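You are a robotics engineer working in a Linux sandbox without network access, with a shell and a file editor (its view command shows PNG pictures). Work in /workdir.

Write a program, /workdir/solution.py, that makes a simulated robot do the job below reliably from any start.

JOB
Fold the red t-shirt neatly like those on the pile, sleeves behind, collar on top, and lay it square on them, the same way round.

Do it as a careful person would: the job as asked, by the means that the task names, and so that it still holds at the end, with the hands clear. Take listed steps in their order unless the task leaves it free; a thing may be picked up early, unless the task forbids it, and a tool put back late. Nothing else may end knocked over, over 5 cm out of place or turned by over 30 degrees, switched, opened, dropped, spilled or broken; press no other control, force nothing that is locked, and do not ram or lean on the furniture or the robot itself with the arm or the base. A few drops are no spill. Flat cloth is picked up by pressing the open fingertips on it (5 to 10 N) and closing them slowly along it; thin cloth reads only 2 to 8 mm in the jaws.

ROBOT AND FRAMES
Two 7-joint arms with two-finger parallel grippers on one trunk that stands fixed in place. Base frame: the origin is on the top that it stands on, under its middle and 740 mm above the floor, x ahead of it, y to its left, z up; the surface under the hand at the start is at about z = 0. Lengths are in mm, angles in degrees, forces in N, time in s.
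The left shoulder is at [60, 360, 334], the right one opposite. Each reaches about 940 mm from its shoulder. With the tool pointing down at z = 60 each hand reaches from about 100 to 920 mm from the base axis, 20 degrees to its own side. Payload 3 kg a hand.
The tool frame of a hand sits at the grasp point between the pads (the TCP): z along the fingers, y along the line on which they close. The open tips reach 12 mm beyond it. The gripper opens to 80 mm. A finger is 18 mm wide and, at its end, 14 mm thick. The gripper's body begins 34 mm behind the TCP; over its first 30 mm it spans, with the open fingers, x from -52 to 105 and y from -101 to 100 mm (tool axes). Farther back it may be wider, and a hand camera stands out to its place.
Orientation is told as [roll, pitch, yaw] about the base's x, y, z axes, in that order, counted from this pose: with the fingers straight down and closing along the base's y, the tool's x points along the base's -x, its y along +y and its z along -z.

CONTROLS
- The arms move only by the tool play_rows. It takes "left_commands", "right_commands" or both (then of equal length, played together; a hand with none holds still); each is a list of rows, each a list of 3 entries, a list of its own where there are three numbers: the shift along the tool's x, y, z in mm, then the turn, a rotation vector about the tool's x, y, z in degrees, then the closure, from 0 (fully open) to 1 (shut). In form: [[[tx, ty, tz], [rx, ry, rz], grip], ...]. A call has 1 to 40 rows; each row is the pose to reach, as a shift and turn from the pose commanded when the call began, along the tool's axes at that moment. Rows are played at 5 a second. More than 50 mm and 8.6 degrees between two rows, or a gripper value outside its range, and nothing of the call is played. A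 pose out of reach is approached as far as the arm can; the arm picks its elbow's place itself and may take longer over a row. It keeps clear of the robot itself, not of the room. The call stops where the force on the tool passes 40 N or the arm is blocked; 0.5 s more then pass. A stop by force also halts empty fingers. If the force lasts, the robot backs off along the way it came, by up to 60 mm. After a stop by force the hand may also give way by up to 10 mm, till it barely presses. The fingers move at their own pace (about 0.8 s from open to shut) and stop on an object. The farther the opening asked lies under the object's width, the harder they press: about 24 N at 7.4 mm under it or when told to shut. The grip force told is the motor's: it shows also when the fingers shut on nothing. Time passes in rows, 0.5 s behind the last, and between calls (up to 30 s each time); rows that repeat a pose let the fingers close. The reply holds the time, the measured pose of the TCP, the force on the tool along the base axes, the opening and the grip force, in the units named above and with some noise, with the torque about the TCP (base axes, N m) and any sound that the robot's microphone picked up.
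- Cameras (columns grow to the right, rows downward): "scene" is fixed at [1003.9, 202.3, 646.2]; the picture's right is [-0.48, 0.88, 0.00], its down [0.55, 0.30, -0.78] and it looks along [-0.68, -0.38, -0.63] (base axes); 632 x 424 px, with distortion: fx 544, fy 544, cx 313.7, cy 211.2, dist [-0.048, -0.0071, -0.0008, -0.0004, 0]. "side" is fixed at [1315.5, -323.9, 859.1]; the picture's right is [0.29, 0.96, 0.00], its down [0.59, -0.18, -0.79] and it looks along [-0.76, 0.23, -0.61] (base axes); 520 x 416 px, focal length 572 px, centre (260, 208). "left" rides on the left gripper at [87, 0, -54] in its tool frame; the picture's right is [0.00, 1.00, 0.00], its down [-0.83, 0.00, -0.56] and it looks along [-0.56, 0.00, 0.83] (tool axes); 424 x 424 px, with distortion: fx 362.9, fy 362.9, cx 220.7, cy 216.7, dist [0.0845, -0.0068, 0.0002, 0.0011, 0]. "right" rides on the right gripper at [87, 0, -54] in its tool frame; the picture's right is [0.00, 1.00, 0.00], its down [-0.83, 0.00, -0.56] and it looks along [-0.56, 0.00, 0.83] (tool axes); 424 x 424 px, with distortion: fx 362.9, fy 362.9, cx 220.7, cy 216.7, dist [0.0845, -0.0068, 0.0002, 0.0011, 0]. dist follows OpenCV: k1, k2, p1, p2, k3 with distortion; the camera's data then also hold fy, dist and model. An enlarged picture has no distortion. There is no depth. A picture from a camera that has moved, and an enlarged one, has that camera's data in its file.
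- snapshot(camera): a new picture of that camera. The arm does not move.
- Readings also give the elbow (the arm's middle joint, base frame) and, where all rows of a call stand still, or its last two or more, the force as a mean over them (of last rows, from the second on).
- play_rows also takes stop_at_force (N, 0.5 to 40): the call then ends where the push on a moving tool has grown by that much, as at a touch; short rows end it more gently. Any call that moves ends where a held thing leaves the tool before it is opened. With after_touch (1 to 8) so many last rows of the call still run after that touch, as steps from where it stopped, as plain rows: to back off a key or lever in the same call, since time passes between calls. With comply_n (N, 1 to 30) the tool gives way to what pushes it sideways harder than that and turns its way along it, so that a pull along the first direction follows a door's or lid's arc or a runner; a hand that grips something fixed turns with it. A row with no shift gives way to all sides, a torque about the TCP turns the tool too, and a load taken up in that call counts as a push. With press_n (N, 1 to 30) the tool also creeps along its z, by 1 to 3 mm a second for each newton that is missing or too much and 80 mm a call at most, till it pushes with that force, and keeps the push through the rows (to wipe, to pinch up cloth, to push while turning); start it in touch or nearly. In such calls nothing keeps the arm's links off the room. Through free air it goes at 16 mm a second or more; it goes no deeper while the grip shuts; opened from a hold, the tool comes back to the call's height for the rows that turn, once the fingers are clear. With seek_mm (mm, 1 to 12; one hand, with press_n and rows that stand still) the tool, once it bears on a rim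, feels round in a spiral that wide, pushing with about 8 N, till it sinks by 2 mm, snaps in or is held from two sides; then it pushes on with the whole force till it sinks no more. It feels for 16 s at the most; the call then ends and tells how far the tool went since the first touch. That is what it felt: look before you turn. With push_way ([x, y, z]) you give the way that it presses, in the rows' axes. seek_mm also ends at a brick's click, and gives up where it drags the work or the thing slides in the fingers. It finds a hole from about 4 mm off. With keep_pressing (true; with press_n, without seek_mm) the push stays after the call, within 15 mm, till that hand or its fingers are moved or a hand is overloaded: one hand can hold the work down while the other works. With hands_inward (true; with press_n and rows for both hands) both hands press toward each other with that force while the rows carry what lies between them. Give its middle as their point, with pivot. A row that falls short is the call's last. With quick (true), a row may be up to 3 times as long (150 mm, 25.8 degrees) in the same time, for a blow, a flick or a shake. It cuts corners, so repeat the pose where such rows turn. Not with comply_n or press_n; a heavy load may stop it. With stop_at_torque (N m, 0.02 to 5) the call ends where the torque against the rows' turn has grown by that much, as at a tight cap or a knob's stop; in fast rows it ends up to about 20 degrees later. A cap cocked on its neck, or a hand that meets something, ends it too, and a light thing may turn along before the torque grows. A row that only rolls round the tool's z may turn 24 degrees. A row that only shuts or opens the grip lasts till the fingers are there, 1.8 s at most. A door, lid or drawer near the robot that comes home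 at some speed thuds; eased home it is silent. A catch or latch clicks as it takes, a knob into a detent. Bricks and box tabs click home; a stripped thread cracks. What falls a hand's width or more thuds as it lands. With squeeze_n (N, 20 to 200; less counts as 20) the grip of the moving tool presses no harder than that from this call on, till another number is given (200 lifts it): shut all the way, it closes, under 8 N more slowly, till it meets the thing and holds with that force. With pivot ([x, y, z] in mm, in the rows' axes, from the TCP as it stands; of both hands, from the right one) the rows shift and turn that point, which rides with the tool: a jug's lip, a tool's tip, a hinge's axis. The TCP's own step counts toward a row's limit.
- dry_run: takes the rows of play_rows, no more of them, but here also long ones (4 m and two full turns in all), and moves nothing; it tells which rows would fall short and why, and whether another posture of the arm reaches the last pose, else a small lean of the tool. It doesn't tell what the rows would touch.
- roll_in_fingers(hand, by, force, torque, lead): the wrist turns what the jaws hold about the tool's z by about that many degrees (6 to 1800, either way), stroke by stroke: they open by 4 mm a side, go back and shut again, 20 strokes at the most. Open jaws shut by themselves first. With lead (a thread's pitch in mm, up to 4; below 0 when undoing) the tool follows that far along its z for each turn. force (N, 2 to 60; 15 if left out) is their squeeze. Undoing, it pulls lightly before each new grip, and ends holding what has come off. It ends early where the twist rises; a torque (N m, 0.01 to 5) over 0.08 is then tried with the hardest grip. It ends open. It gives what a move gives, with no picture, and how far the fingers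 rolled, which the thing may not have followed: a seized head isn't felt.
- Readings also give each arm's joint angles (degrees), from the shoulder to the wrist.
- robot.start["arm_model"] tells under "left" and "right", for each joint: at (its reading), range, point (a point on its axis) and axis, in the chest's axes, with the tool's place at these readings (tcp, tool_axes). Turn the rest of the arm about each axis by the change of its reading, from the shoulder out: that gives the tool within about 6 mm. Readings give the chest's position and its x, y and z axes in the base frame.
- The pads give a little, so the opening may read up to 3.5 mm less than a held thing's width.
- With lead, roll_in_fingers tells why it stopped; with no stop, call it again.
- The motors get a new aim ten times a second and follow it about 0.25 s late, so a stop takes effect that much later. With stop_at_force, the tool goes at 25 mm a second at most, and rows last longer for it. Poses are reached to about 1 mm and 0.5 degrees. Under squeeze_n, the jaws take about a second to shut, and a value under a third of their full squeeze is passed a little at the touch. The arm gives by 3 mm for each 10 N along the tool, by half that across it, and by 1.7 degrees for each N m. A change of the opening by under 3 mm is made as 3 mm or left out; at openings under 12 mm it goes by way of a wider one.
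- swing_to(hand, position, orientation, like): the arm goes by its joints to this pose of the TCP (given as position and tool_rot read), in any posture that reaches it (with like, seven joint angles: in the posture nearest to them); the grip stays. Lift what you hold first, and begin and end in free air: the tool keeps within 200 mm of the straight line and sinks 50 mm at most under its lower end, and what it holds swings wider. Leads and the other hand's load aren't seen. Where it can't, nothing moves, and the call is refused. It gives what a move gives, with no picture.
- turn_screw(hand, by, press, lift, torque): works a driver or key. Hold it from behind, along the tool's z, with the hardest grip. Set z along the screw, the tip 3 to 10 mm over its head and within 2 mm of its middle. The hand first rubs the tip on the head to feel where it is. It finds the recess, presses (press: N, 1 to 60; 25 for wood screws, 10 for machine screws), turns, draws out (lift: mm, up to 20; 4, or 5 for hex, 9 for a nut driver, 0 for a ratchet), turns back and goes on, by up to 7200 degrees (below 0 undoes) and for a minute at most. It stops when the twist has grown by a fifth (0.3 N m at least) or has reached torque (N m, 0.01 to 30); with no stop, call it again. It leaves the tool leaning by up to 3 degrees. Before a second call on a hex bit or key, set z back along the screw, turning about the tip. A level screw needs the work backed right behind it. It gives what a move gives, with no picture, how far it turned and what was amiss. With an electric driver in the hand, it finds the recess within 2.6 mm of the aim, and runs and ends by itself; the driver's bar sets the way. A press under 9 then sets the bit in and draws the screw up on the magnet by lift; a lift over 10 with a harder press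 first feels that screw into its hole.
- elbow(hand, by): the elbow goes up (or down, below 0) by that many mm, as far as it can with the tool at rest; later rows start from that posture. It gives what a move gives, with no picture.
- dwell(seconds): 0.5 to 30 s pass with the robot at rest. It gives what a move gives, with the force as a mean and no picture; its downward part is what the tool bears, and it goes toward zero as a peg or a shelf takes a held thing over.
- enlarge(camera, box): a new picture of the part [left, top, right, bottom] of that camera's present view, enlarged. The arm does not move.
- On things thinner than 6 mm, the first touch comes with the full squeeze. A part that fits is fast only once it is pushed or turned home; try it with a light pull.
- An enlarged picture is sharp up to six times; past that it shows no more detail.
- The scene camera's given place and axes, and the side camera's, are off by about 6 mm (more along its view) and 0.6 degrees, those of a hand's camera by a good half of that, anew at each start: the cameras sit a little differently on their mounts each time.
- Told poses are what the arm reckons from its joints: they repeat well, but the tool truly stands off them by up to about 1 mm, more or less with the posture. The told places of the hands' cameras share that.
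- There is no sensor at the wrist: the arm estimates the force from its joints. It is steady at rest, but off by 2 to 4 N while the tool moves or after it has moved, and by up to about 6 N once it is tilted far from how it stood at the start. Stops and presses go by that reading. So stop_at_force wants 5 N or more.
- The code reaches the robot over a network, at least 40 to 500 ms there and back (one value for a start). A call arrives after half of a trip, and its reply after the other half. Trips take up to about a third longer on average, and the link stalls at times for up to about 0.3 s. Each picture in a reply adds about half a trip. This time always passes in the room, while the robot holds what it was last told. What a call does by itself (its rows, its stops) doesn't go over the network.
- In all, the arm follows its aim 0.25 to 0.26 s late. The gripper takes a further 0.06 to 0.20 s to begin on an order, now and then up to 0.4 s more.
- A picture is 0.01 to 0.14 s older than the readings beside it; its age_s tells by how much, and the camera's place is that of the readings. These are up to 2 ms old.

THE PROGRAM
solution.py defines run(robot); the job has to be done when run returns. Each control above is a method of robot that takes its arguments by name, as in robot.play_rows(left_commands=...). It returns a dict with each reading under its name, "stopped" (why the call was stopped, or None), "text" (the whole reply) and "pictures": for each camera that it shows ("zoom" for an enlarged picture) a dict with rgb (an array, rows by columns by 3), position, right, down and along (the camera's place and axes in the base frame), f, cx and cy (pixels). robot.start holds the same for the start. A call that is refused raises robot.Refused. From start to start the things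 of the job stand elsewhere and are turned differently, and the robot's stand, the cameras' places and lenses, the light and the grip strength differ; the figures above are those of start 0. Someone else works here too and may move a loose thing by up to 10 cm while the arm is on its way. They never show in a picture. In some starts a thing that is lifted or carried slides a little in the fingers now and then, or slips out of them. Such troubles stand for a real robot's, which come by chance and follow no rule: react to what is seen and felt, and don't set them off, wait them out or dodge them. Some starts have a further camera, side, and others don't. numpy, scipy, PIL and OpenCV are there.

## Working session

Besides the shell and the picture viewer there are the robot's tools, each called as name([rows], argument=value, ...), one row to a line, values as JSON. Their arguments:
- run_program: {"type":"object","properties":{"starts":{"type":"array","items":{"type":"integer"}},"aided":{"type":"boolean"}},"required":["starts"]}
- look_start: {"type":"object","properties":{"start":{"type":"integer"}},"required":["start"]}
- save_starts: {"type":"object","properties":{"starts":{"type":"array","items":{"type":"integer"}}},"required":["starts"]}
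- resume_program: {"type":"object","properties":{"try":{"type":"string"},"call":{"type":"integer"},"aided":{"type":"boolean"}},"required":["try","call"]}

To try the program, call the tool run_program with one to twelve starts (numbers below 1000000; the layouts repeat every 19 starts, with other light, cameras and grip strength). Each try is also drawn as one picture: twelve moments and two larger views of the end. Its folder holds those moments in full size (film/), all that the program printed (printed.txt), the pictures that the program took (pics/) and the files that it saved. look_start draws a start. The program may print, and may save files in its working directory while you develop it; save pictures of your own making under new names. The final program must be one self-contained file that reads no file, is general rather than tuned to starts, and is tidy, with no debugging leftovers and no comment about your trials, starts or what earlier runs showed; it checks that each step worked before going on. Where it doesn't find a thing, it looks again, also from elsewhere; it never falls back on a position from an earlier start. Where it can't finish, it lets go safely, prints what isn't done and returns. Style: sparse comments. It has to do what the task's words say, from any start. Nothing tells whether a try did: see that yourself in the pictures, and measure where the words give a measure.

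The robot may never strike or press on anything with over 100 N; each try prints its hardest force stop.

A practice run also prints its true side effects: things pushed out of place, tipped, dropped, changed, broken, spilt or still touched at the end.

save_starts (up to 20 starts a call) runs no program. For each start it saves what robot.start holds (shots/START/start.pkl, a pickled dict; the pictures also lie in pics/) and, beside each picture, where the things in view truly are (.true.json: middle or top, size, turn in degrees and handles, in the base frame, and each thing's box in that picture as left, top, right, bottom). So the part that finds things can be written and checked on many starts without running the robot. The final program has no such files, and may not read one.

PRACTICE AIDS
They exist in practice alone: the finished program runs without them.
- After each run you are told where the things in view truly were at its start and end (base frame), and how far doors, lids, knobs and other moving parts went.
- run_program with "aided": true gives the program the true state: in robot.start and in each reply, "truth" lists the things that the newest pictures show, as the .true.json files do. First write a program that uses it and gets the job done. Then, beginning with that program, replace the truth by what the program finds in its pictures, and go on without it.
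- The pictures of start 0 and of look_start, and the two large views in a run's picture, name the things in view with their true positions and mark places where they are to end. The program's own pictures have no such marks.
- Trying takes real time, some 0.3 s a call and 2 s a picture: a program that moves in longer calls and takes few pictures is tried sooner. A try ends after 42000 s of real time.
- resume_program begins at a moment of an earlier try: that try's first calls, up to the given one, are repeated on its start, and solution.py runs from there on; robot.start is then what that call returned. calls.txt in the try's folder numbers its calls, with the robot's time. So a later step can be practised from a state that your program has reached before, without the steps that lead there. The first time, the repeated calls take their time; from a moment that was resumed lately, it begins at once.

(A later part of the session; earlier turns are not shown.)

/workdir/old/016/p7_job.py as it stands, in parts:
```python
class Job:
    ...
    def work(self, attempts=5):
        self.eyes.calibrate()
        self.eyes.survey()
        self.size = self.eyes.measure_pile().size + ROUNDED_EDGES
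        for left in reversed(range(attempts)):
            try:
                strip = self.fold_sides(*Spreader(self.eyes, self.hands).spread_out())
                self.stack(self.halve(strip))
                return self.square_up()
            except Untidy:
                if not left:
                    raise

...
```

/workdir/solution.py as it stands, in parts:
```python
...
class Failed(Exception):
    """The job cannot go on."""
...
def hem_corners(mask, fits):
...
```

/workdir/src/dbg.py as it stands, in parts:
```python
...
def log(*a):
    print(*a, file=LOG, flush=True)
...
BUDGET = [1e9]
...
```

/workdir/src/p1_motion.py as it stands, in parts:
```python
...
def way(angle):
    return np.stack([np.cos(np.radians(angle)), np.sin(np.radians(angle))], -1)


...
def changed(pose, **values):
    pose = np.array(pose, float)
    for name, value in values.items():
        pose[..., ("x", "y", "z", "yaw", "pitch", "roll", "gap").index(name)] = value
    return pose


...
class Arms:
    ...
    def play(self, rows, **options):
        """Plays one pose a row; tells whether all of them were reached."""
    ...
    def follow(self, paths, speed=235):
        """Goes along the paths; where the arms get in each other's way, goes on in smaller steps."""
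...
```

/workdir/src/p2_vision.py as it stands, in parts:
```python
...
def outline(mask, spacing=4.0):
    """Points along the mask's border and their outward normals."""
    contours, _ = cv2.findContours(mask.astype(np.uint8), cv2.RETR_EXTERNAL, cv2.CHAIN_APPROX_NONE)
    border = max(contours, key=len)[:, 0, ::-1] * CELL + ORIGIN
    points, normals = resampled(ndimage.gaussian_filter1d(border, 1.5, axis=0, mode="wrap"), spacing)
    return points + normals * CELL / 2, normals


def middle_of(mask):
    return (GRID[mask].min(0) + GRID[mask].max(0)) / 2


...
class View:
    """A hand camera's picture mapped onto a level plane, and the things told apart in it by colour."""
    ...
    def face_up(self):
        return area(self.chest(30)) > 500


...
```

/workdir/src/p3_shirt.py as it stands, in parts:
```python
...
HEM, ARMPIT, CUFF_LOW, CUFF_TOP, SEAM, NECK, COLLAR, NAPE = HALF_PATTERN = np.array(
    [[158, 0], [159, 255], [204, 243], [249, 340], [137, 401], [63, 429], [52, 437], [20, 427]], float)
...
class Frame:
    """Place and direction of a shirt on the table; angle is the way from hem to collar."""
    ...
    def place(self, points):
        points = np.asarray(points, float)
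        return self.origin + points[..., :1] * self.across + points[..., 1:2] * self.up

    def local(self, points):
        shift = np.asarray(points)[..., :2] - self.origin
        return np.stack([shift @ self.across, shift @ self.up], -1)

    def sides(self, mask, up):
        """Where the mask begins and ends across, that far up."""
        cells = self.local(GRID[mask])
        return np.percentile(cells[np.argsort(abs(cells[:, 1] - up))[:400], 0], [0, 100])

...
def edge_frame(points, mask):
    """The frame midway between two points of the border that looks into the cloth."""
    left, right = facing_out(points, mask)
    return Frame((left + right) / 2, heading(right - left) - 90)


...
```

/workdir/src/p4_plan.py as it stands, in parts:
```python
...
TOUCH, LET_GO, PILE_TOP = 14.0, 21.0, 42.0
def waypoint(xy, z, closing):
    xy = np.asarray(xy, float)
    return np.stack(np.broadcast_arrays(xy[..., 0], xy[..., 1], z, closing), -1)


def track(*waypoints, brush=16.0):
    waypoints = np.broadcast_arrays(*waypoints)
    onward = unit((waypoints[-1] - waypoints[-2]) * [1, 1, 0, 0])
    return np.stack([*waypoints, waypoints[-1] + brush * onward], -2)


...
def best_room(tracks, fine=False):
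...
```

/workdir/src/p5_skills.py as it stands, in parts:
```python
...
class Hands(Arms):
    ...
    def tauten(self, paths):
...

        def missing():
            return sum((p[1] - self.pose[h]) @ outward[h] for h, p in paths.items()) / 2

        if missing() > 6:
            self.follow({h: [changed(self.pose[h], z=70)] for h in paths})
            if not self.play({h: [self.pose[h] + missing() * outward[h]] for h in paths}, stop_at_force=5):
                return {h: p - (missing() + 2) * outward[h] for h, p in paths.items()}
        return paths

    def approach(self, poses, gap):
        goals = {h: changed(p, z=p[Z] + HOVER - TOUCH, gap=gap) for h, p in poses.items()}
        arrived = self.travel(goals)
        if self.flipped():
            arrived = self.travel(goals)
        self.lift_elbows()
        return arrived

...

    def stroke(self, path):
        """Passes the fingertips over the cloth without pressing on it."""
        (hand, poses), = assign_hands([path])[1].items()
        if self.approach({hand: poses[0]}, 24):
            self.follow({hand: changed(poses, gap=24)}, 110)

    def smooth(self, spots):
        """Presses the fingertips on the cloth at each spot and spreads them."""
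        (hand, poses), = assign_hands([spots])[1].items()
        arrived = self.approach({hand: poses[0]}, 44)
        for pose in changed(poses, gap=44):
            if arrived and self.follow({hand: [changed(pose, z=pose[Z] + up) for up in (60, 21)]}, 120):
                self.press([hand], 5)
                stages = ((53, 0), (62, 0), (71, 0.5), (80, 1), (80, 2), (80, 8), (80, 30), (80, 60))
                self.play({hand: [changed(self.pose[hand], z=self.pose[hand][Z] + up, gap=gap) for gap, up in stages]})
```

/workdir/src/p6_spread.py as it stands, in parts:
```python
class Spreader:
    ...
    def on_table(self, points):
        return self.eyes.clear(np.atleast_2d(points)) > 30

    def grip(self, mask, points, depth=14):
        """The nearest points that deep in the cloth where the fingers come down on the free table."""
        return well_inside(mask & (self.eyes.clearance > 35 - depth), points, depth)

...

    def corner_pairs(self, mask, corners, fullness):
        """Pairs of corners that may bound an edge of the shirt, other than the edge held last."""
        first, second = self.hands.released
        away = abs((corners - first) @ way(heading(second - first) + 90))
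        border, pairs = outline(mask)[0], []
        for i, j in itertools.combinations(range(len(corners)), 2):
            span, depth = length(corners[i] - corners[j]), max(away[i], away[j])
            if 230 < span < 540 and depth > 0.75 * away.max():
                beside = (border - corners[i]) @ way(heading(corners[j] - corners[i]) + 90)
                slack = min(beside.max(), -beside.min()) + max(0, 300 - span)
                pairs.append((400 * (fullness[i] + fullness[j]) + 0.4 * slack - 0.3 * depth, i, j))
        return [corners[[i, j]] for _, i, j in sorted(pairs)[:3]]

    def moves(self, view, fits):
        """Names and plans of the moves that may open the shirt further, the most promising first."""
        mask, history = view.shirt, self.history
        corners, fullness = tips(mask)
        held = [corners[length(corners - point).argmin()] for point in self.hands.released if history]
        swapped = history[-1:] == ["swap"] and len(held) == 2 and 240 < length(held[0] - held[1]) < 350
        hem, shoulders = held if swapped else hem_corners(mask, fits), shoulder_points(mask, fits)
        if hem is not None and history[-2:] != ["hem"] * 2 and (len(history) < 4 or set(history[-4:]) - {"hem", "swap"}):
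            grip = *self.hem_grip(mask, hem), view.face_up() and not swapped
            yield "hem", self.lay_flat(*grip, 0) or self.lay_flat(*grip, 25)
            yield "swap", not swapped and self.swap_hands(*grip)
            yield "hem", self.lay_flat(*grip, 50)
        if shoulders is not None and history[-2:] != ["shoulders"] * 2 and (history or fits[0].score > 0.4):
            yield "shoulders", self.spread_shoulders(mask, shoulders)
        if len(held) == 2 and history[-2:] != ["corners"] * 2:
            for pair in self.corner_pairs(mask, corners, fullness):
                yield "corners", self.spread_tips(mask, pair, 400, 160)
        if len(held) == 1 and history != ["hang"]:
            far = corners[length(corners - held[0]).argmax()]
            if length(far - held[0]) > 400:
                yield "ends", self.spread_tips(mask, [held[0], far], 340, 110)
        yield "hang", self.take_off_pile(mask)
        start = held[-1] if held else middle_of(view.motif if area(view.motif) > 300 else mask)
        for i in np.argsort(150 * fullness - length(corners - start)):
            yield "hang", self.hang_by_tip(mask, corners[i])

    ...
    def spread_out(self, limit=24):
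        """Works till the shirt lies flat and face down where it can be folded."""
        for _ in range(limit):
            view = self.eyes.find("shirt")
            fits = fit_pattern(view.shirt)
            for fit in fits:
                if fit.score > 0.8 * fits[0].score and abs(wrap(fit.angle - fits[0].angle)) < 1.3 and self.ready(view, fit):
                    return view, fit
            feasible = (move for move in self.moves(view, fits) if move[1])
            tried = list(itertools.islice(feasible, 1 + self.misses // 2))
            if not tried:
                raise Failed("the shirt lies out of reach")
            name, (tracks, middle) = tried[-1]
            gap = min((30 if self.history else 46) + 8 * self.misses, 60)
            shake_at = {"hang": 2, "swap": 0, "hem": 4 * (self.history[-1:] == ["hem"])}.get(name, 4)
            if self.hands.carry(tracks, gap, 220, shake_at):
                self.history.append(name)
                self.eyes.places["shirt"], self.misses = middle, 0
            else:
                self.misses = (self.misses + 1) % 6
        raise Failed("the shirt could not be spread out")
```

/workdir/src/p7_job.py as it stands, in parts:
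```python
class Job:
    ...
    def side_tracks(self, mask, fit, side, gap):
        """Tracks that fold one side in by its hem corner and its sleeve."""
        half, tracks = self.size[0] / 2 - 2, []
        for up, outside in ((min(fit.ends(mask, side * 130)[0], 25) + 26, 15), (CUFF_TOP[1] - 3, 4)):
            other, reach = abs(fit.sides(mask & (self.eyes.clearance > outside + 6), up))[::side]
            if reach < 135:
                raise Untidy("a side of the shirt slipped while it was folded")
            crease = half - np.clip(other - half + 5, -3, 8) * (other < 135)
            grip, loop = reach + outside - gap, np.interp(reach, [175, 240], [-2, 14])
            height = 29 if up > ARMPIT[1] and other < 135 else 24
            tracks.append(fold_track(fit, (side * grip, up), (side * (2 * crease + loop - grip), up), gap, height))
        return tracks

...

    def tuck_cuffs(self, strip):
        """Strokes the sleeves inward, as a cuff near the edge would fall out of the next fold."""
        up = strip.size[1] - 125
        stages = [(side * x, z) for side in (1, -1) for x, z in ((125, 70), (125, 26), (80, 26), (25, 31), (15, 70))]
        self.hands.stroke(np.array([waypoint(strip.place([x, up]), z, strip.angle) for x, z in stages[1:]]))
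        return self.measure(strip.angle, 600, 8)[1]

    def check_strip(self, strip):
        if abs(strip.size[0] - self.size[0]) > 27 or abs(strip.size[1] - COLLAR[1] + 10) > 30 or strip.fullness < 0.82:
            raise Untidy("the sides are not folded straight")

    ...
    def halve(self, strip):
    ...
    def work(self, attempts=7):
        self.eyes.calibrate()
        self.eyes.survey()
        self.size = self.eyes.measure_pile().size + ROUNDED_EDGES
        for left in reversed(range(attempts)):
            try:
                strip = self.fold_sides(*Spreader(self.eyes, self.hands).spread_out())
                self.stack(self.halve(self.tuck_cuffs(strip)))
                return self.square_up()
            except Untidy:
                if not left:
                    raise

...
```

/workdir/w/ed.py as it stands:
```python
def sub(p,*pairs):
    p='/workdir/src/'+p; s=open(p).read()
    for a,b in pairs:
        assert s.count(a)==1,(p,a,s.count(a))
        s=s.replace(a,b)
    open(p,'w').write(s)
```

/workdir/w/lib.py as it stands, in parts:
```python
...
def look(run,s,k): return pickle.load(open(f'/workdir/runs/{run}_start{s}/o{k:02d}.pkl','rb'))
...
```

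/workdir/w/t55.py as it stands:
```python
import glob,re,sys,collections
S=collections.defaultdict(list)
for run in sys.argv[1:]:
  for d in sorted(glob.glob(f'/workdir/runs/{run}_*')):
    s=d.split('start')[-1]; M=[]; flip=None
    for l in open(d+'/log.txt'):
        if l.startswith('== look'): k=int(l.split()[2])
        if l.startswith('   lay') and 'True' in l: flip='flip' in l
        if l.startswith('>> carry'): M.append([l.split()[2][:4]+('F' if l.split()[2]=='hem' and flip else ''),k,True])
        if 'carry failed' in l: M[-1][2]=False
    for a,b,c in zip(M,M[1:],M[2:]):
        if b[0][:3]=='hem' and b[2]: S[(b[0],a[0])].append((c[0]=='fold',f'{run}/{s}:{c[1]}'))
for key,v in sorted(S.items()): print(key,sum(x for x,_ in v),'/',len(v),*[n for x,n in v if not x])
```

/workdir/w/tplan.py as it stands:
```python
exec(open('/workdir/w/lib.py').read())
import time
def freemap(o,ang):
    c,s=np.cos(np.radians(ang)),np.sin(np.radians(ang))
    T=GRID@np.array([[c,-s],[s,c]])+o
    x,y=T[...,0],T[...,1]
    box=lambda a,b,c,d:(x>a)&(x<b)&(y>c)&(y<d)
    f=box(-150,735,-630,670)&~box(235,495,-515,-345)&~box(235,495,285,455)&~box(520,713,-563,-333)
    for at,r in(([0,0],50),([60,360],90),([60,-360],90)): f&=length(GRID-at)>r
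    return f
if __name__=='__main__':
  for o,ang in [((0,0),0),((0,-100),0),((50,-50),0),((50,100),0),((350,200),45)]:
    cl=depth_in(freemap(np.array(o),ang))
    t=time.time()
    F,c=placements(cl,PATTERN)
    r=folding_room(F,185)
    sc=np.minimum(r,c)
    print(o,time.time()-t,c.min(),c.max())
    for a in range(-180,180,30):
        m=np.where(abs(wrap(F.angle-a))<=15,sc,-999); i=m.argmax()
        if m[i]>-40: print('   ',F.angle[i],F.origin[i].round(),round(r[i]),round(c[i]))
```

View /workdir/w/a.jpg

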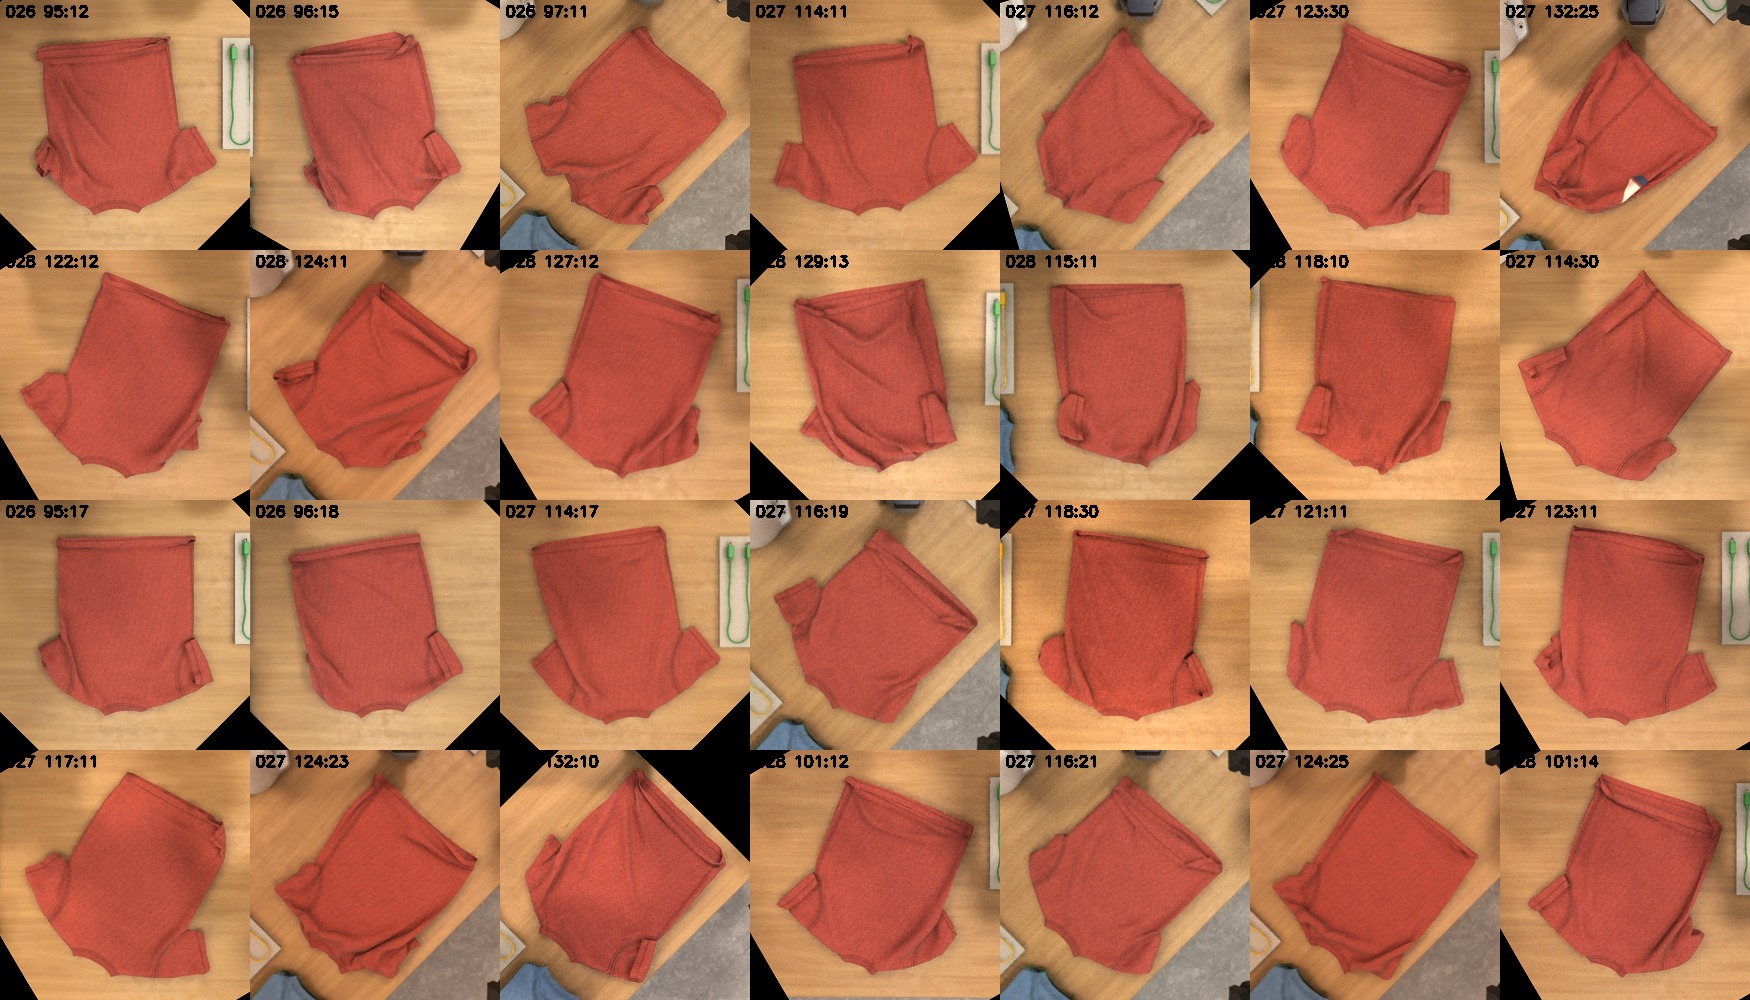

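```bash
cd /workdir
cat > w/t56.py <<'E'
exec(open('/workdir/w/lib.py').read())
import ast
for run in sys.argv[1:]:
  for d in sorted(glob.glob(f'/workdir/runs/{run}_*')):
    s=d.split('start')[-1]; f=None
    for l in open(d+'/log.txt'):
        m=re.match(r'   side -1 (\[.*?\]) (-?\d+) (.*)',l)
        if m: f=Frame(ast.literal_eval(m[1]),float(m[2])); before=ast.literal_eval(m[3])
        if l.startswith('== look') and f:
            k=int(l.split()[2]); o=look(run,s,k); v=View(o['pic'],8)
            print(run,s,k,'reach',before[3],[np.round(f.sides(v.shirt,y)).astype(int).tolist() for y in (50,130,250,337,385)],'widths',[int(np.ptp(f.sides(v.shirt,y))) for y in (50,130,250,337,385)]); f=None
E
python w/t56.py 028 027; cat w/ed.py; cat w/t24.py
```

```text
028 118 17 reach [-206, 80] [[-93, 82], [-97, 88], [-96, 86], [-93, 84], [-90, 80]] widths [175, 185, 181, 177, 169]
028 121 13 reach [-237, 86] [[-93, 91], [-101, 92], [-101, 89], [-97, 90], [-97, 88]] widths [184, 192, 189, 186, 184]
028 122 16 reach [-184, 82] [[-86, 85], [-99, 83], [-101, 80], [-101, 78], [-97, 79]] widths [171, 181, 181, 179, 175]
028 62 13 reach [-200, 84] [[-94, 87], [-95, 88], [-94, 86], [-89, 84], [-88, 83]] widths [180, 183, 179, 173, 170]
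028 98 13 reach [-242, 84] [[-69, 90], [-75, 94], [-78, 100], [-76, 104], [-71, 106]] widths [158, 169, 177, 179, 176]
028 99 17 reach [-193, 69] [[-86, 80], [-90, 83], [-88, 87], [-82, 80], [-74, 84]] widths [165, 173, 174, 161, 158]
027 114 21 reach [-185, 76] [[-81, 87], [-89, 89], [-94, 81], [-91, 82], [-90, 84]] widths [167, 177, 175, 172, 174]
027 114 34 reach [-196, 78] [[-74, 88], [-82, 97], [-79, 104], [-74, 104], [-70, 106]] widths [162, 179, 182, 178, 176]
027 115 14 reach [-243, 77] [[-85, 81], [-92, 84], [-89, 78], [-99, 76], [-98, 69]] widths [166, 175, 167, 174, 167]
027 116 26 reach [-202, 78] [[-105, 81], [-105, 81], [-97, 81], [-92, 83], [-89, 84]] widths [185, 185, 178, 175, 172]
027 117 16 reach [-198, 83] [[-87, 88], [-98, 90], [-100, 87], [-102, 85], [-100, 84]] widths [175, 188, 186, 187, 183]
027 118 15 reach [-190, 83] [[-66, 90], [-73, 98], [-69, 107], [-65, 110], [-60, 112]] widths [156, 170, 176, 174, 172]
027 118 34 reach [-193, 77] [[-91, 93], [-97, 95], [-100, 90], [-104, 87], [-106, 80]] widths [184, 191, 190, 191, 186]
027 121 15 reach [-214, 78] [[-88, 90], [-94, 90], [-98, 86], [-98, 92], [-97, 85]] widths [178, 184, 183, 190, 182]
027 121 26 reach [-205, 67] [[-87, 94], [-86, 92], [-77, 86], [-69, 88], [-64, 90]] widths [181, 178, 163, 156, 154]
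027 122 13 reach [-200, 90] [[-80, 93], [-88, 95], [-85, 96], [-83, 101], [-81, 102]] widths [172, 182, 180, 184, 182]
027 123 15 reach [-194, 88] [[-69, 105], [-73, 108], [-68, 111], [-62, 112], [-55, 120]] widths [173, 181, 178, 174, 174]
027 123 34 reach [-242, 81] [[-95, 84], [-91, 92], [-80, 104], [-69, 114], [-61, 123]] widths [178, 182, 184, 183, 184]
027 124 13 reach [-185, 92] [[-93, 88], [-89, 95], [-76, 101], [-78, 110], [-59, 115]] widths [181, 184, 177, 187, 174]
027 124 31 reach [-181, 91] [[-110, 83], [-93, 94], [-73, 105], [-62, 110], [-54, 114]] widths [192, 186, 177, 172, 168]
027 127 13 reach [-185, 92] [[-102, 88], [-99, 96], [-96, 99], [-92, 102], [-94, 94]] widths [189, 195, 194, 194, 188]
027 127 24 reach [-185, 91] [[-103, 89], [-98, 97], [-85, 97], [-80, 96], [-77, 90]] widths [191, 194, 181, 176, 167]
027 129 14 reach [-201, 82] [[-82, 108], [-83, 102], [-76, 98], [-67, 101], [-63, 99]] widths [189, 184, 173, 168, 161]
027 132 14 reach [-172, 92] [[-91, 65], [-96, 78], [-95, 92], [-86, 97], [-96, 97]] widths [155, 174, 187, 183, 193]
def sub(p,*pairs):
    p='/workdir/src/'+p; s=open(p).read()
    for a,b in pairs:
        assert s.count(a)==1,(p,a,s.count(a))
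        s=s.replace(a,b)
    open(p,'w').write(s)
exec(open('/workdir/w/lib.py').read())
import time
T=[]; run=sys.argv[1]
for a in sys.argv[2:]:
    if '/' in a: run,a=a.split('/')
    s,k=map(int,a.split(':'))
    j,v,o=job_at(run,s,k); fits=fit_pattern(v.shirt); t=time.time(); L=[]
    orig=j.sp.lay_flat
    def lf(points,stretch,flip,short):
        p=orig(points,stretch,flip,short); L.append(f"{'F'*int(flip)}{short}{'+' if p else '-'}"); return p
    j.sp.lay_flat=lf
    name,(tr,mid)=next(m for m in j.sp.moves(v,fits) if m[1])
    def show(tr):
        m,paths=assign_hands(tr); return round(m),{h[0]:p[[0,-2],:4].round().astype(int).tolist() for h,p in paths.items()}
    print(a,'flat',lies_flat(v.shirt,fits[0]),'up',v.face_up(),round(wrap(fits[0].angle)),round(fits[0].score,2),' '.join(L),name,*show(tr),round(time.time()-t))
    im=np.ascontiguousarray(v.rgb[:,:,::-1]); im[(j.eyes.clearance<0)]//=2; im[(j.eyes.clearance>0)&~v.seen]=60
    for q in tr: cv2.polylines(im,[px(q)],False,(255,255,255),1); cv2.circle(im,tuple(map(int,px(q[0]))),5,(255,255,255),2); cv2.circle(im,tuple(map(int,px(q[-2]))),5,(0,255,0),2)
    if name=='swap':
        P=np.array([q[-2,:2] for q in tr]); body=P.mean(0)+5*(tr[0][-2]-tr[0][-1])[:2]
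        P=facing_out(P,length(GRID-body)<30); L.clear(); p=lf(P,0,False,0) or lf(P,0,False,25) or lf(P,0,False,50)
        print('     then',L,p and show(p[0]))
        for q in (p[0] if p else []): cv2.polylines(im,[px(q)],False,(255,255,0),1)
    im=im[50:500,150:700].copy(); cv2.putText(im,a+name,(5,20),0,.7,(255,255,255),2); T.append(cv2.resize(im,None,fx=.8,fy=.8))
tile(T,4)
```

```bash
cd /workdir; cat > /tmp/e.py <<'E'
exec(open('/workdir/w/ed.py').read())
s=open('/workdir/src/p7_job.py').read()
a,b=s.index('    def tuck_cuffs'),s.index('    def check_strip')
open('/workdir/src/p7_job.py','w').write(s[:a]+s[b:])
sub('p7_job.py',('self.halve(self.tuck_cuffs(strip))','self.halve(strip)'),('[175, 240], [-2, 14]','[175, 240], [2, 16]'))
s=open('/workdir/src/p5_skills.py').read()
a,b=s.index('    def stroke'),s.index('    def smooth')
s=s[:a]+s[b:]
a,b=s.index('        def missing():'),s.index('    def approach')
s=s[:a]+'''        def missing():
            return {h: (p[1] - self.pose[h]) @ outward[h] for h, p in paths.items()}

        if sum(missing().values()) > 12:
            self.follow({h: [changed(self.pose[h], z=min(p[1, Z], 70))] for h, p in paths.items()})
            rows = {h: self.pose[h] + np.outer([0.34, 0.67, 1], far * outward[h]) for h, far in missing().items()}
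            if not self.play(rows, stop_at_force=5):
                return {h: paths[h] - (far + 2) * outward[h] for h, far in missing().items()}
        return paths

'''+s[b:]
open('/workdir/src/p5_skills.py','w').write(s)
sub('p6_spread.py',
('    def corner_pairs(','''    def draw_sleeves(self, mask, corners):
        """Draws the sleeves apart, which takes the pleats out of the shoulders."""
        hem = edge_frame(corners, mask)
        border = hem.local(outline(mask)[0])
        border = border[abs(border[:, 1].max() - 120 - border[:, 1]) < 45]
        tracks = []
        for side in (1, -1):
            point = self.grip(mask, hem.place(border[(border @ [side, 0.3]).argmax()] - [side * 17, 5]), 11)
            across, up = hem.local(point)
            places = hem.place([[x, up] for x in np.linspace(across, side * max(CUFF_TOP[0] - 20, side * across + 2), 20)])
            end = places[np.cumprod(self.on_table(places[:, None])).sum() - 1]
            closing = hem.angle + 90 * side
            tracks.append(track(waypoint(point, TOUCH, closing), waypoint(end, 36, closing), waypoint(end - way(closing), LET_GO, closing)))
        return self.on_table([t[0, :2] for t in tracks]) and best_room([t[None] for t in tracks], True) > -7 and (tracks, middle_of(mask))

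    def corner_pairs('''),
('''        mask, history = view.shirt, self.history
''','''        mask, history = view.shirt, [name for name in self.history if name != "sleeves"]
'''),
('''        if hem is not None and history[-2:] != ["hem"] * 2''','''        if hem is not None and self.history[-1:] == ["hem"] and not view.face_up():
            yield "sleeves", self.draw_sleeves(mask, hem)
        if hem is not None and history[-2:] != ["hem"] * 2'''),
('''{"hang": 2, "swap": 0, "hem": 4 * (self.history[-1:] == ["hem"])}.get(name, 4)''','''{"hang": 2, "ends": 4, "corners": 4, "shoulders": 4}.get(name, 0)'''),
)
E
python /tmp/e.py; sed -i 's/^    if name==.swap.:/    if 0:/' w/t24.py; python w/t24.py 028 127:12 115:11 118:10 101:12 129:13 124:11 122:12 027/114:17 027/116:12 027/132:25 026/96:15 026/97:11
```

```text
127:12 flat False up False -19 0.42  sleeves 25 {'r': [[486, -274, 14, -20], [467, -327, 21, -20]], 'l': [[576, 76, 14, -200], [591, 118, 21, -200]]} 0
115:11 flat False up False 0 0.33  sleeves 34 {'r': [[572, -124, 14, 1], [573, -202, 21, 1]], 'l': [[570, 164, 14, 1], [569, 231, 21, 1]]} 0
118:10 flat False up False -9 0.39  sleeves 34 {'r': [[568, -190, 14, -10], [557, -257, 21, -10]], 'l': [[614, 110, 14, -10], [625, 174, 21, -10]]} 0
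101:12 flat False up False -22 0.42  sleeves 21 {'r': [[472, -284, 14, 158], [453, -332, 21, 158]], 'l': [[568, 74, 14, -202], [583, 112, 21, -202]]} 0
129:13 flat False up False 10 0.36  sleeves 34 {'r': [[550, -174, 14, 9], [560, -234, 21, 9]], 'l': [[544, 142, 14, 9], [530, 228, 21, 9]]} 0
124:11 flat False up False -36 0.28 0+ hem 4 {'r': [[120, -58, 14, 42], [117, -71, 21, 38]], 'l': [[264, 140, 14, -126], [295, 141, 21, -130]]} 3
122:12 flat False up False -20 0.56  sleeves 20 {'r': [[452, -320, 14, -22], [448, -331, 21, -22]], 'l': [[570, 58, 14, -202], [590, 107, 21, -202]]} 0
114:17 flat False up False 8 0.49  sleeves 34 {'r': [[530, -134, 14, 9], [538, -187, 21, 9]], 'l': [[524, 264, 14, 9], [522, 275, 21, 9]]} 0
116:12 flat False up False -45 0.26 0+ hem 6 {'r': [[96, -40, 14, 31], [107, -49, 21, 34]], 'l': [[292, 142, 14, -130], [299, 149, 21, -128]]} 3
132:25 flat False up False -46 0.26 0+ hem 6 {'r': [[96, -42, 14, 32], [107, -49, 21, 34]], 'l': [[288, 142, 14, -129], [299, 149, 21, -128]]} 3
96:15 flat False up False 13 0.26  sleeves 34 {'r': [[538, -102, 14, 11], [555, -187, 21, 11]], 'l': [[514, 220, 14, 11], [504, 272, 21, 11]]} 0
97:11 flat False up False -45 0.34  sleeves 7 {'l': [[296, -268, 14, -227], [251, -309, 21, -215]], 'r': [[532, -20, 14, 133], [535, -17, 21, 133]]} 0
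```

View /workdir/w/a.jpg

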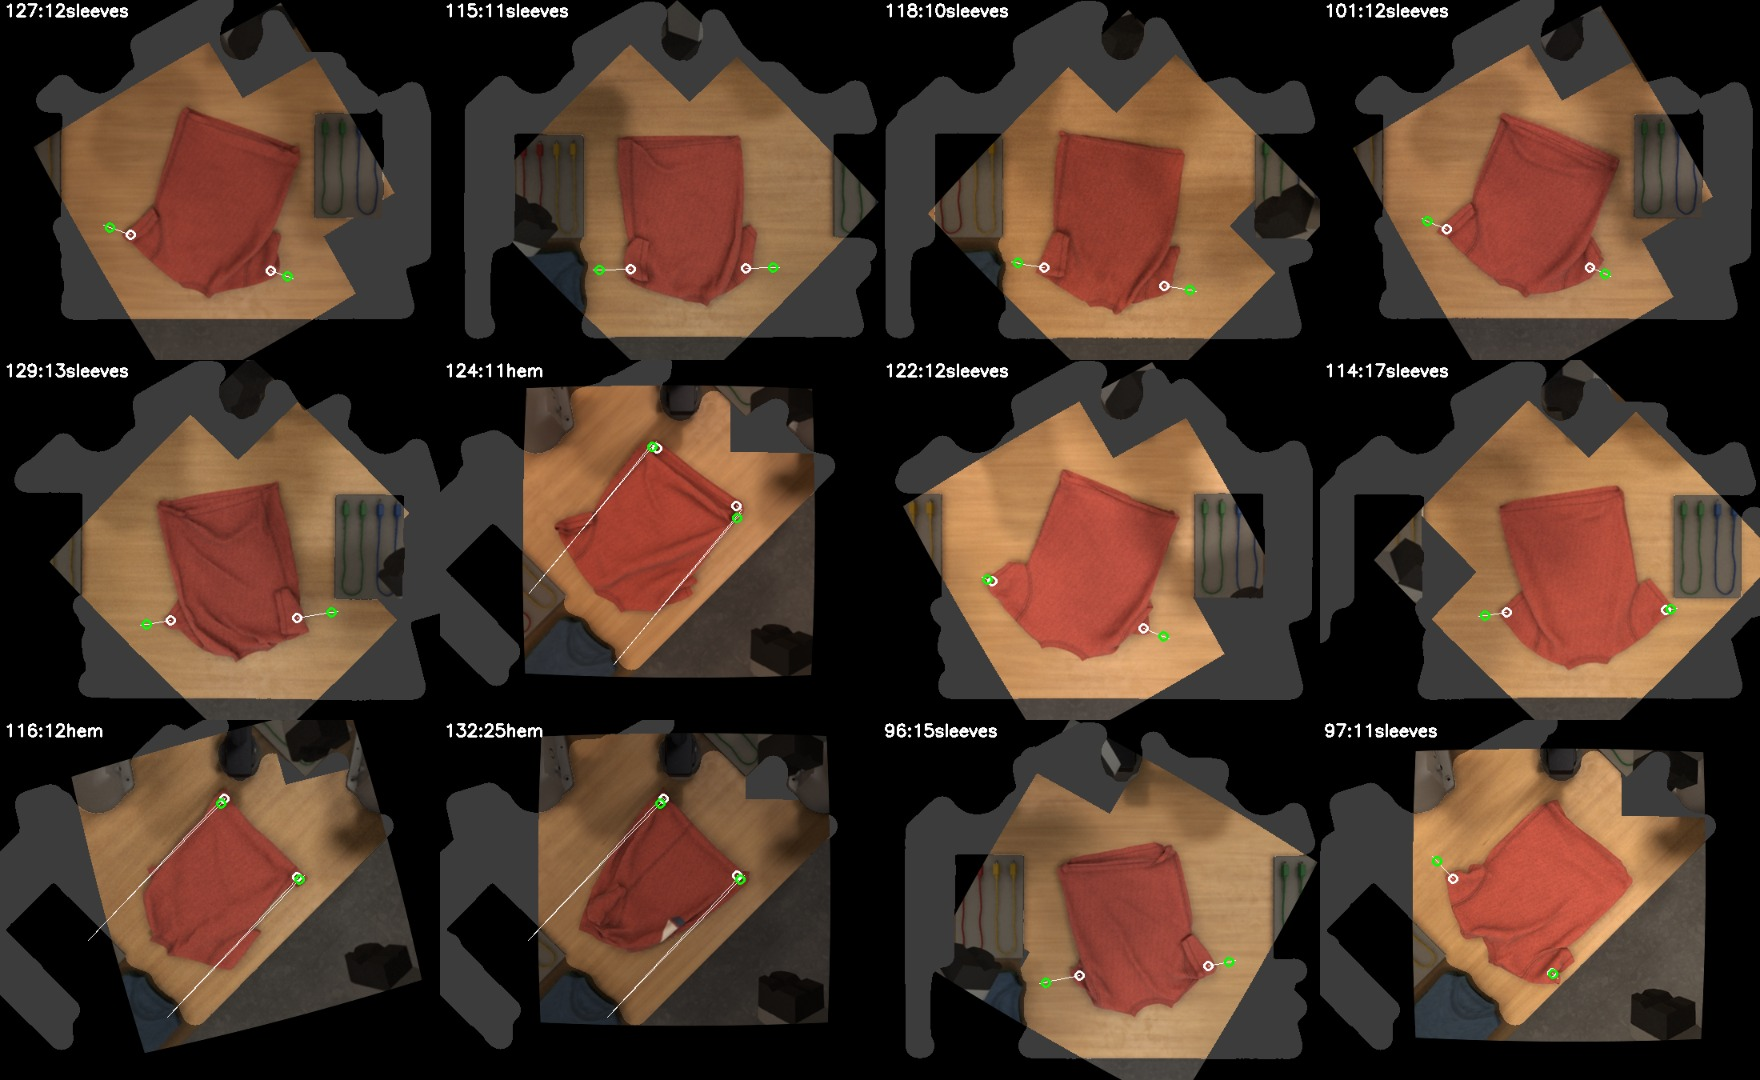

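```bash
cd /workdir; cat > src/exp.py <<'E'
BUDGET[0] = 345
class Job(Job):
    def stack(self, packet):
        raise Failed('halved ok')
class Spreader(Spreader):
    def ready(self, view, fit):
        ok = super().ready(view, fit)
        if ok and self.history[-1:] == ['hem']:
            hem = hem_corners(view.shirt, [fit])
            if hem is not None and not self.misses and self.draw_sleeves(view.shirt, hem):
                log('   was ready')
                return False
        return ok
E
cat src/p*.py src/dbg.py src/exp.py > solution.py; mkdir -p old/029 /tmp/m; cp src/*.py old/029/; cd /tmp/m && timeout 300 python /workdir/w/mock.py 0 2>&1 | tail -5; tail -3 log.txt | cut -c1-200
```

```text
    raise Failed("the " + " and the ".join(name for name in sizes if name not in self.places) + " cannot be found")
Failed: the pile cannot be found

 #135 travel n9 R33 t314.4 l[430, 500] z260.0 w80.0 F0 r[430, -500] z260.0 w80.0 F0 
Not done: the red shirt does not lie neatly folded on the pile (the pile cannot be found).tail: cannot open 'log.txt' for reading: No such file or directory
```

```bash
cd /workdir; cat w/mock.py | head -50; ls /tmp/m | head; grep -c "def draw_sleeves" solution.py
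```

```text
# kinematic stand-in for the robot: catches crashes and refused rows only.  usage: mock.py START [layout]
import os,pickle,json,sys,glob,numpy as np,cv2,shutil
S=int(sys.argv[1]); d=f"/tmp/{os.environ.get('RUN','000')}_start{S}"; shutil.rmtree(d,ignore_errors=True); os.makedirs(d); os.chdir(d)
G={}; exec(compile(open('/workdir/solution.py').read(),'/workdir/solution.py','exec'),G)
from scipy.spatial.transform import Rotation as Ro
H={'__name__':'x'}; exec(open('/workdir/w/tplan.py').read(),H)
free=H['freemap'](np.array([0,0]),0); F=G['Frame']([245,0],0); PT=G['PATTERN']; PL=G['Frame']([618,-560],90)
fold=np.array([[-88,0],[88,0],[88,200],[52,222],[20,208],[-20,208],[-52,222],[-88,200]])
stages=[(0,4),(0,5),(6,6),(4,8),(0,7),F.place(PT),F.place(np.minimum(PT,[90,999])),F.place(np.clip(PT,[-90,0],[90,999])),F.place(fold)]+[F.place(fold)]*(len(sys.argv)>2)+[PL.place(fold)]
class R:
    Refused=RuntimeError
    def __init__(s):
        s.start=pickle.load(open('/workdir/shots/0/start.pkl','rb')); s.r=dict(s.start); s.k=0; s.r['pictures']={}; s.r['text']='clock'
    def play_rows(s,**kw):
        for h in('left','right'):
            rows=kw.get(h+'_commands')
            if not rows: continue
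            json.dumps(kw); assert len(rows)<=40
            P=np.array([[0,0,0]]+[r[0] for r in rows]); Q=Ro.from_rotvec([[0,0,0]]+[r[1] for r in rows],degrees=True)
            k=3 if kw.get('quick') else 1
            assert np.linalg.norm(np.diff(P,axis=0),axis=1).max()<=50*k and np.degrees((Q[:-1].inv()*Q[1:]).magnitude()).max()<=8.6*k
            R0=Ro.from_euler('xyz',s.r[h+'_tool_rot'],degrees=True).as_matrix()*[-1,1,-1]
            s.r[h+'_position']=(s.r[h+'_position']+R0@P[-1]).round(1).tolist()
            if 'press_n' in kw: s.r[h+'_position'][2]-=8
            s.r[h+'_tool_rot']=Ro.from_matrix(R0@Q[-1].as_matrix()*[-1,1,-1]).as_euler('xyz',degrees=True).tolist()
            s.r[h+'_grip_width']=max(3,80*(1-rows[-1][2])); s.r[h+'_ft_force']=[0,0,kw.get('press_n',0)]; n=len(rows)
            s.r[h+'_elbow']=G['arm_model'](h,np.array([*s.r[h+'_position'],*s.r[h+'_tool_rot'][::-1],0]))[0][0].tolist()
        s.k+=7<=kw.get('press_n',0)<8.5
        if kw.get('press_n')==9 and np.linalg.norm(P[-1])>100: stages[8]=G['Frame'](PL.place([0,272]),90).place(fold)
        s.r['clock']=round(s.r['clock']+0.7+n/5,1); return dict(s.r)
    def snapshot(s,camera):
        h=camera if camera in('left','right') else 'left'; R0=Ro.from_euler('xyz',s.r[h+'_tool_rot'],degrees=True).as_matrix()*[-1,1,-1]
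        p=dict(position=s.r[h+'_position']+R0@[87,0,-54],right=R0@[0,1,0],down=R0@[-.828,0,-.561],along=R0@[-.561,0,.828],f=363.,cx=212.,cy=212.)
        im=np.where(free[...,None],[200,150,100],[150,140,130]).astype(np.uint8)
        cv2.fillPoly(im,[H['px'](PL.place(fold))],(100,130,160))
        st=stages[min(s.k,len(stages)-1)]
        if isinstance(st,tuple):
            v=H['View'](H['look']('005',*st)['pic']); im[v.shirt]=v.rgb[v.shirt]
        else: cv2.fillPoly(im,[H['px'](st)],(170,70,60))
        if s.k>=8: cv2.circle(im,tuple(map(int,H['px'](0.6*st[:2].mean(0)+0.4*st.mean(0)))),14,(230,225,215),-1)
        v,u=np.mgrid[0:424,0:424]; d=p['along']+((u-212)/363)[...,None]*p['right']+((v-212)/363)[...,None]*p['down']
        q=((p['position'][:2]-d[...,:2]*(p['position'][2]-(50 if s.k>=len(stages)-1 else 5))/d[...,2:]-G['ORIGIN'])/2).astype(np.float32)
        p['rgb']=cv2.remap(im,q[...,1],q[...,0],1); return {'pictures':{h:p,'zoom':p}}
    def enlarge(s,camera,box): return s.snapshot(camera)
G['run'](R())
os.system("grep -v '^ #' log.txt; tail -1 log.txt")
1
```

```bash
cd /tmp/000_start0; grep -v '^ #' log.txt | cut -c1-170 | head -40
```

```text
== look 1 survey call8 t12
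== look 2 survey call10 t16
== look 3 survey call12 t19
== look 4 pile call14 t21
== look 5 shirt call16 t24
>> carry hang 26 {'r': [[552, -112, 14, 127, 0], [520, 207, 21, 128, 0]]}
== look 6 shirt call26 t48
>> carry hang 25 {'l': [[396, -200, 14, 16, 0], [478, -234, 21, 15, 0]]}
== look 7 shirt call36 t75
>> carry ends 20 {'l': [[392, 92, 14, -84, 0], [610, 232, 21, -82, 0]], 'r': [[432, -310, 14, 96, 6], [663, -169, 21, 98, 0]]}
== look 8 shirt call46 t99
>> carry corners 26 {'r': [[532, -192, 14, 113, 0], [290, -155, 21, 112, 13]], 'l': [[430, 52, 14, -67, 0], [189, 90, 21, -67, 11]]}
== look 9 shirt call56 t124
   lay  0 0 True 2s
>> carry hem 19 {'r': [[220, -80, 14, 58, 5], [240, -124, 21, 74, 12]], 'l': [[366, 158, 14, -119, 6], [317, 145, 21, -106, 8]]}
== look 10 shirt call64 t146
== look 11 shirt call66 t148
   was ready
   was ready
   was ready
   was ready
   was ready
   was ready
   was ready
   was ready
   was ready
>> carry sleeves 34 {'r': [[580, -230, 14, 0, 0], [580, -233, 21, 0, 0]], 'l': [[576, 230, 14, 0, 0], [576, 233, 21, 0, 0]]}
== look 12 shirt call76 t169
   lay  65 0 True 2s
>> carry hem 19 {'r': [[260, -70, 14, 90, 3], [267, -109, 21, 90, 6]], 'l': [[260, 140, 14, -90, 11], [267, 165, 21, -90, 19]]}
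== look 13 shirt call86 t196
== look 14 shirt call88 t197
>> carry corners 20 {'r': [[260, 74, 14, -3, 0], [195, 137, 21, 15, 0]], 'l': [[660, 50, 14, -183, 0], [582, 241, 21, -165, 0]]}
== look 15 shirt call98 t228
>> carry corners 27 {'l': [[260, 72, 14, -34, 5], [188, -98, 21, -45, 0]], 'r': [[446, -52, 14, -34, 0], [346, -256, 21, -45, 15]]}
== look 16 shirt call108 t254
== look 17 shirt call110 t258
>> carry hang 29 {'r': [[618, -406, 66, 180, 0], [328, 238, 21, 180, 0]]}
== look 18 shirt call120 t287
== look 19 survey call122 t292
```

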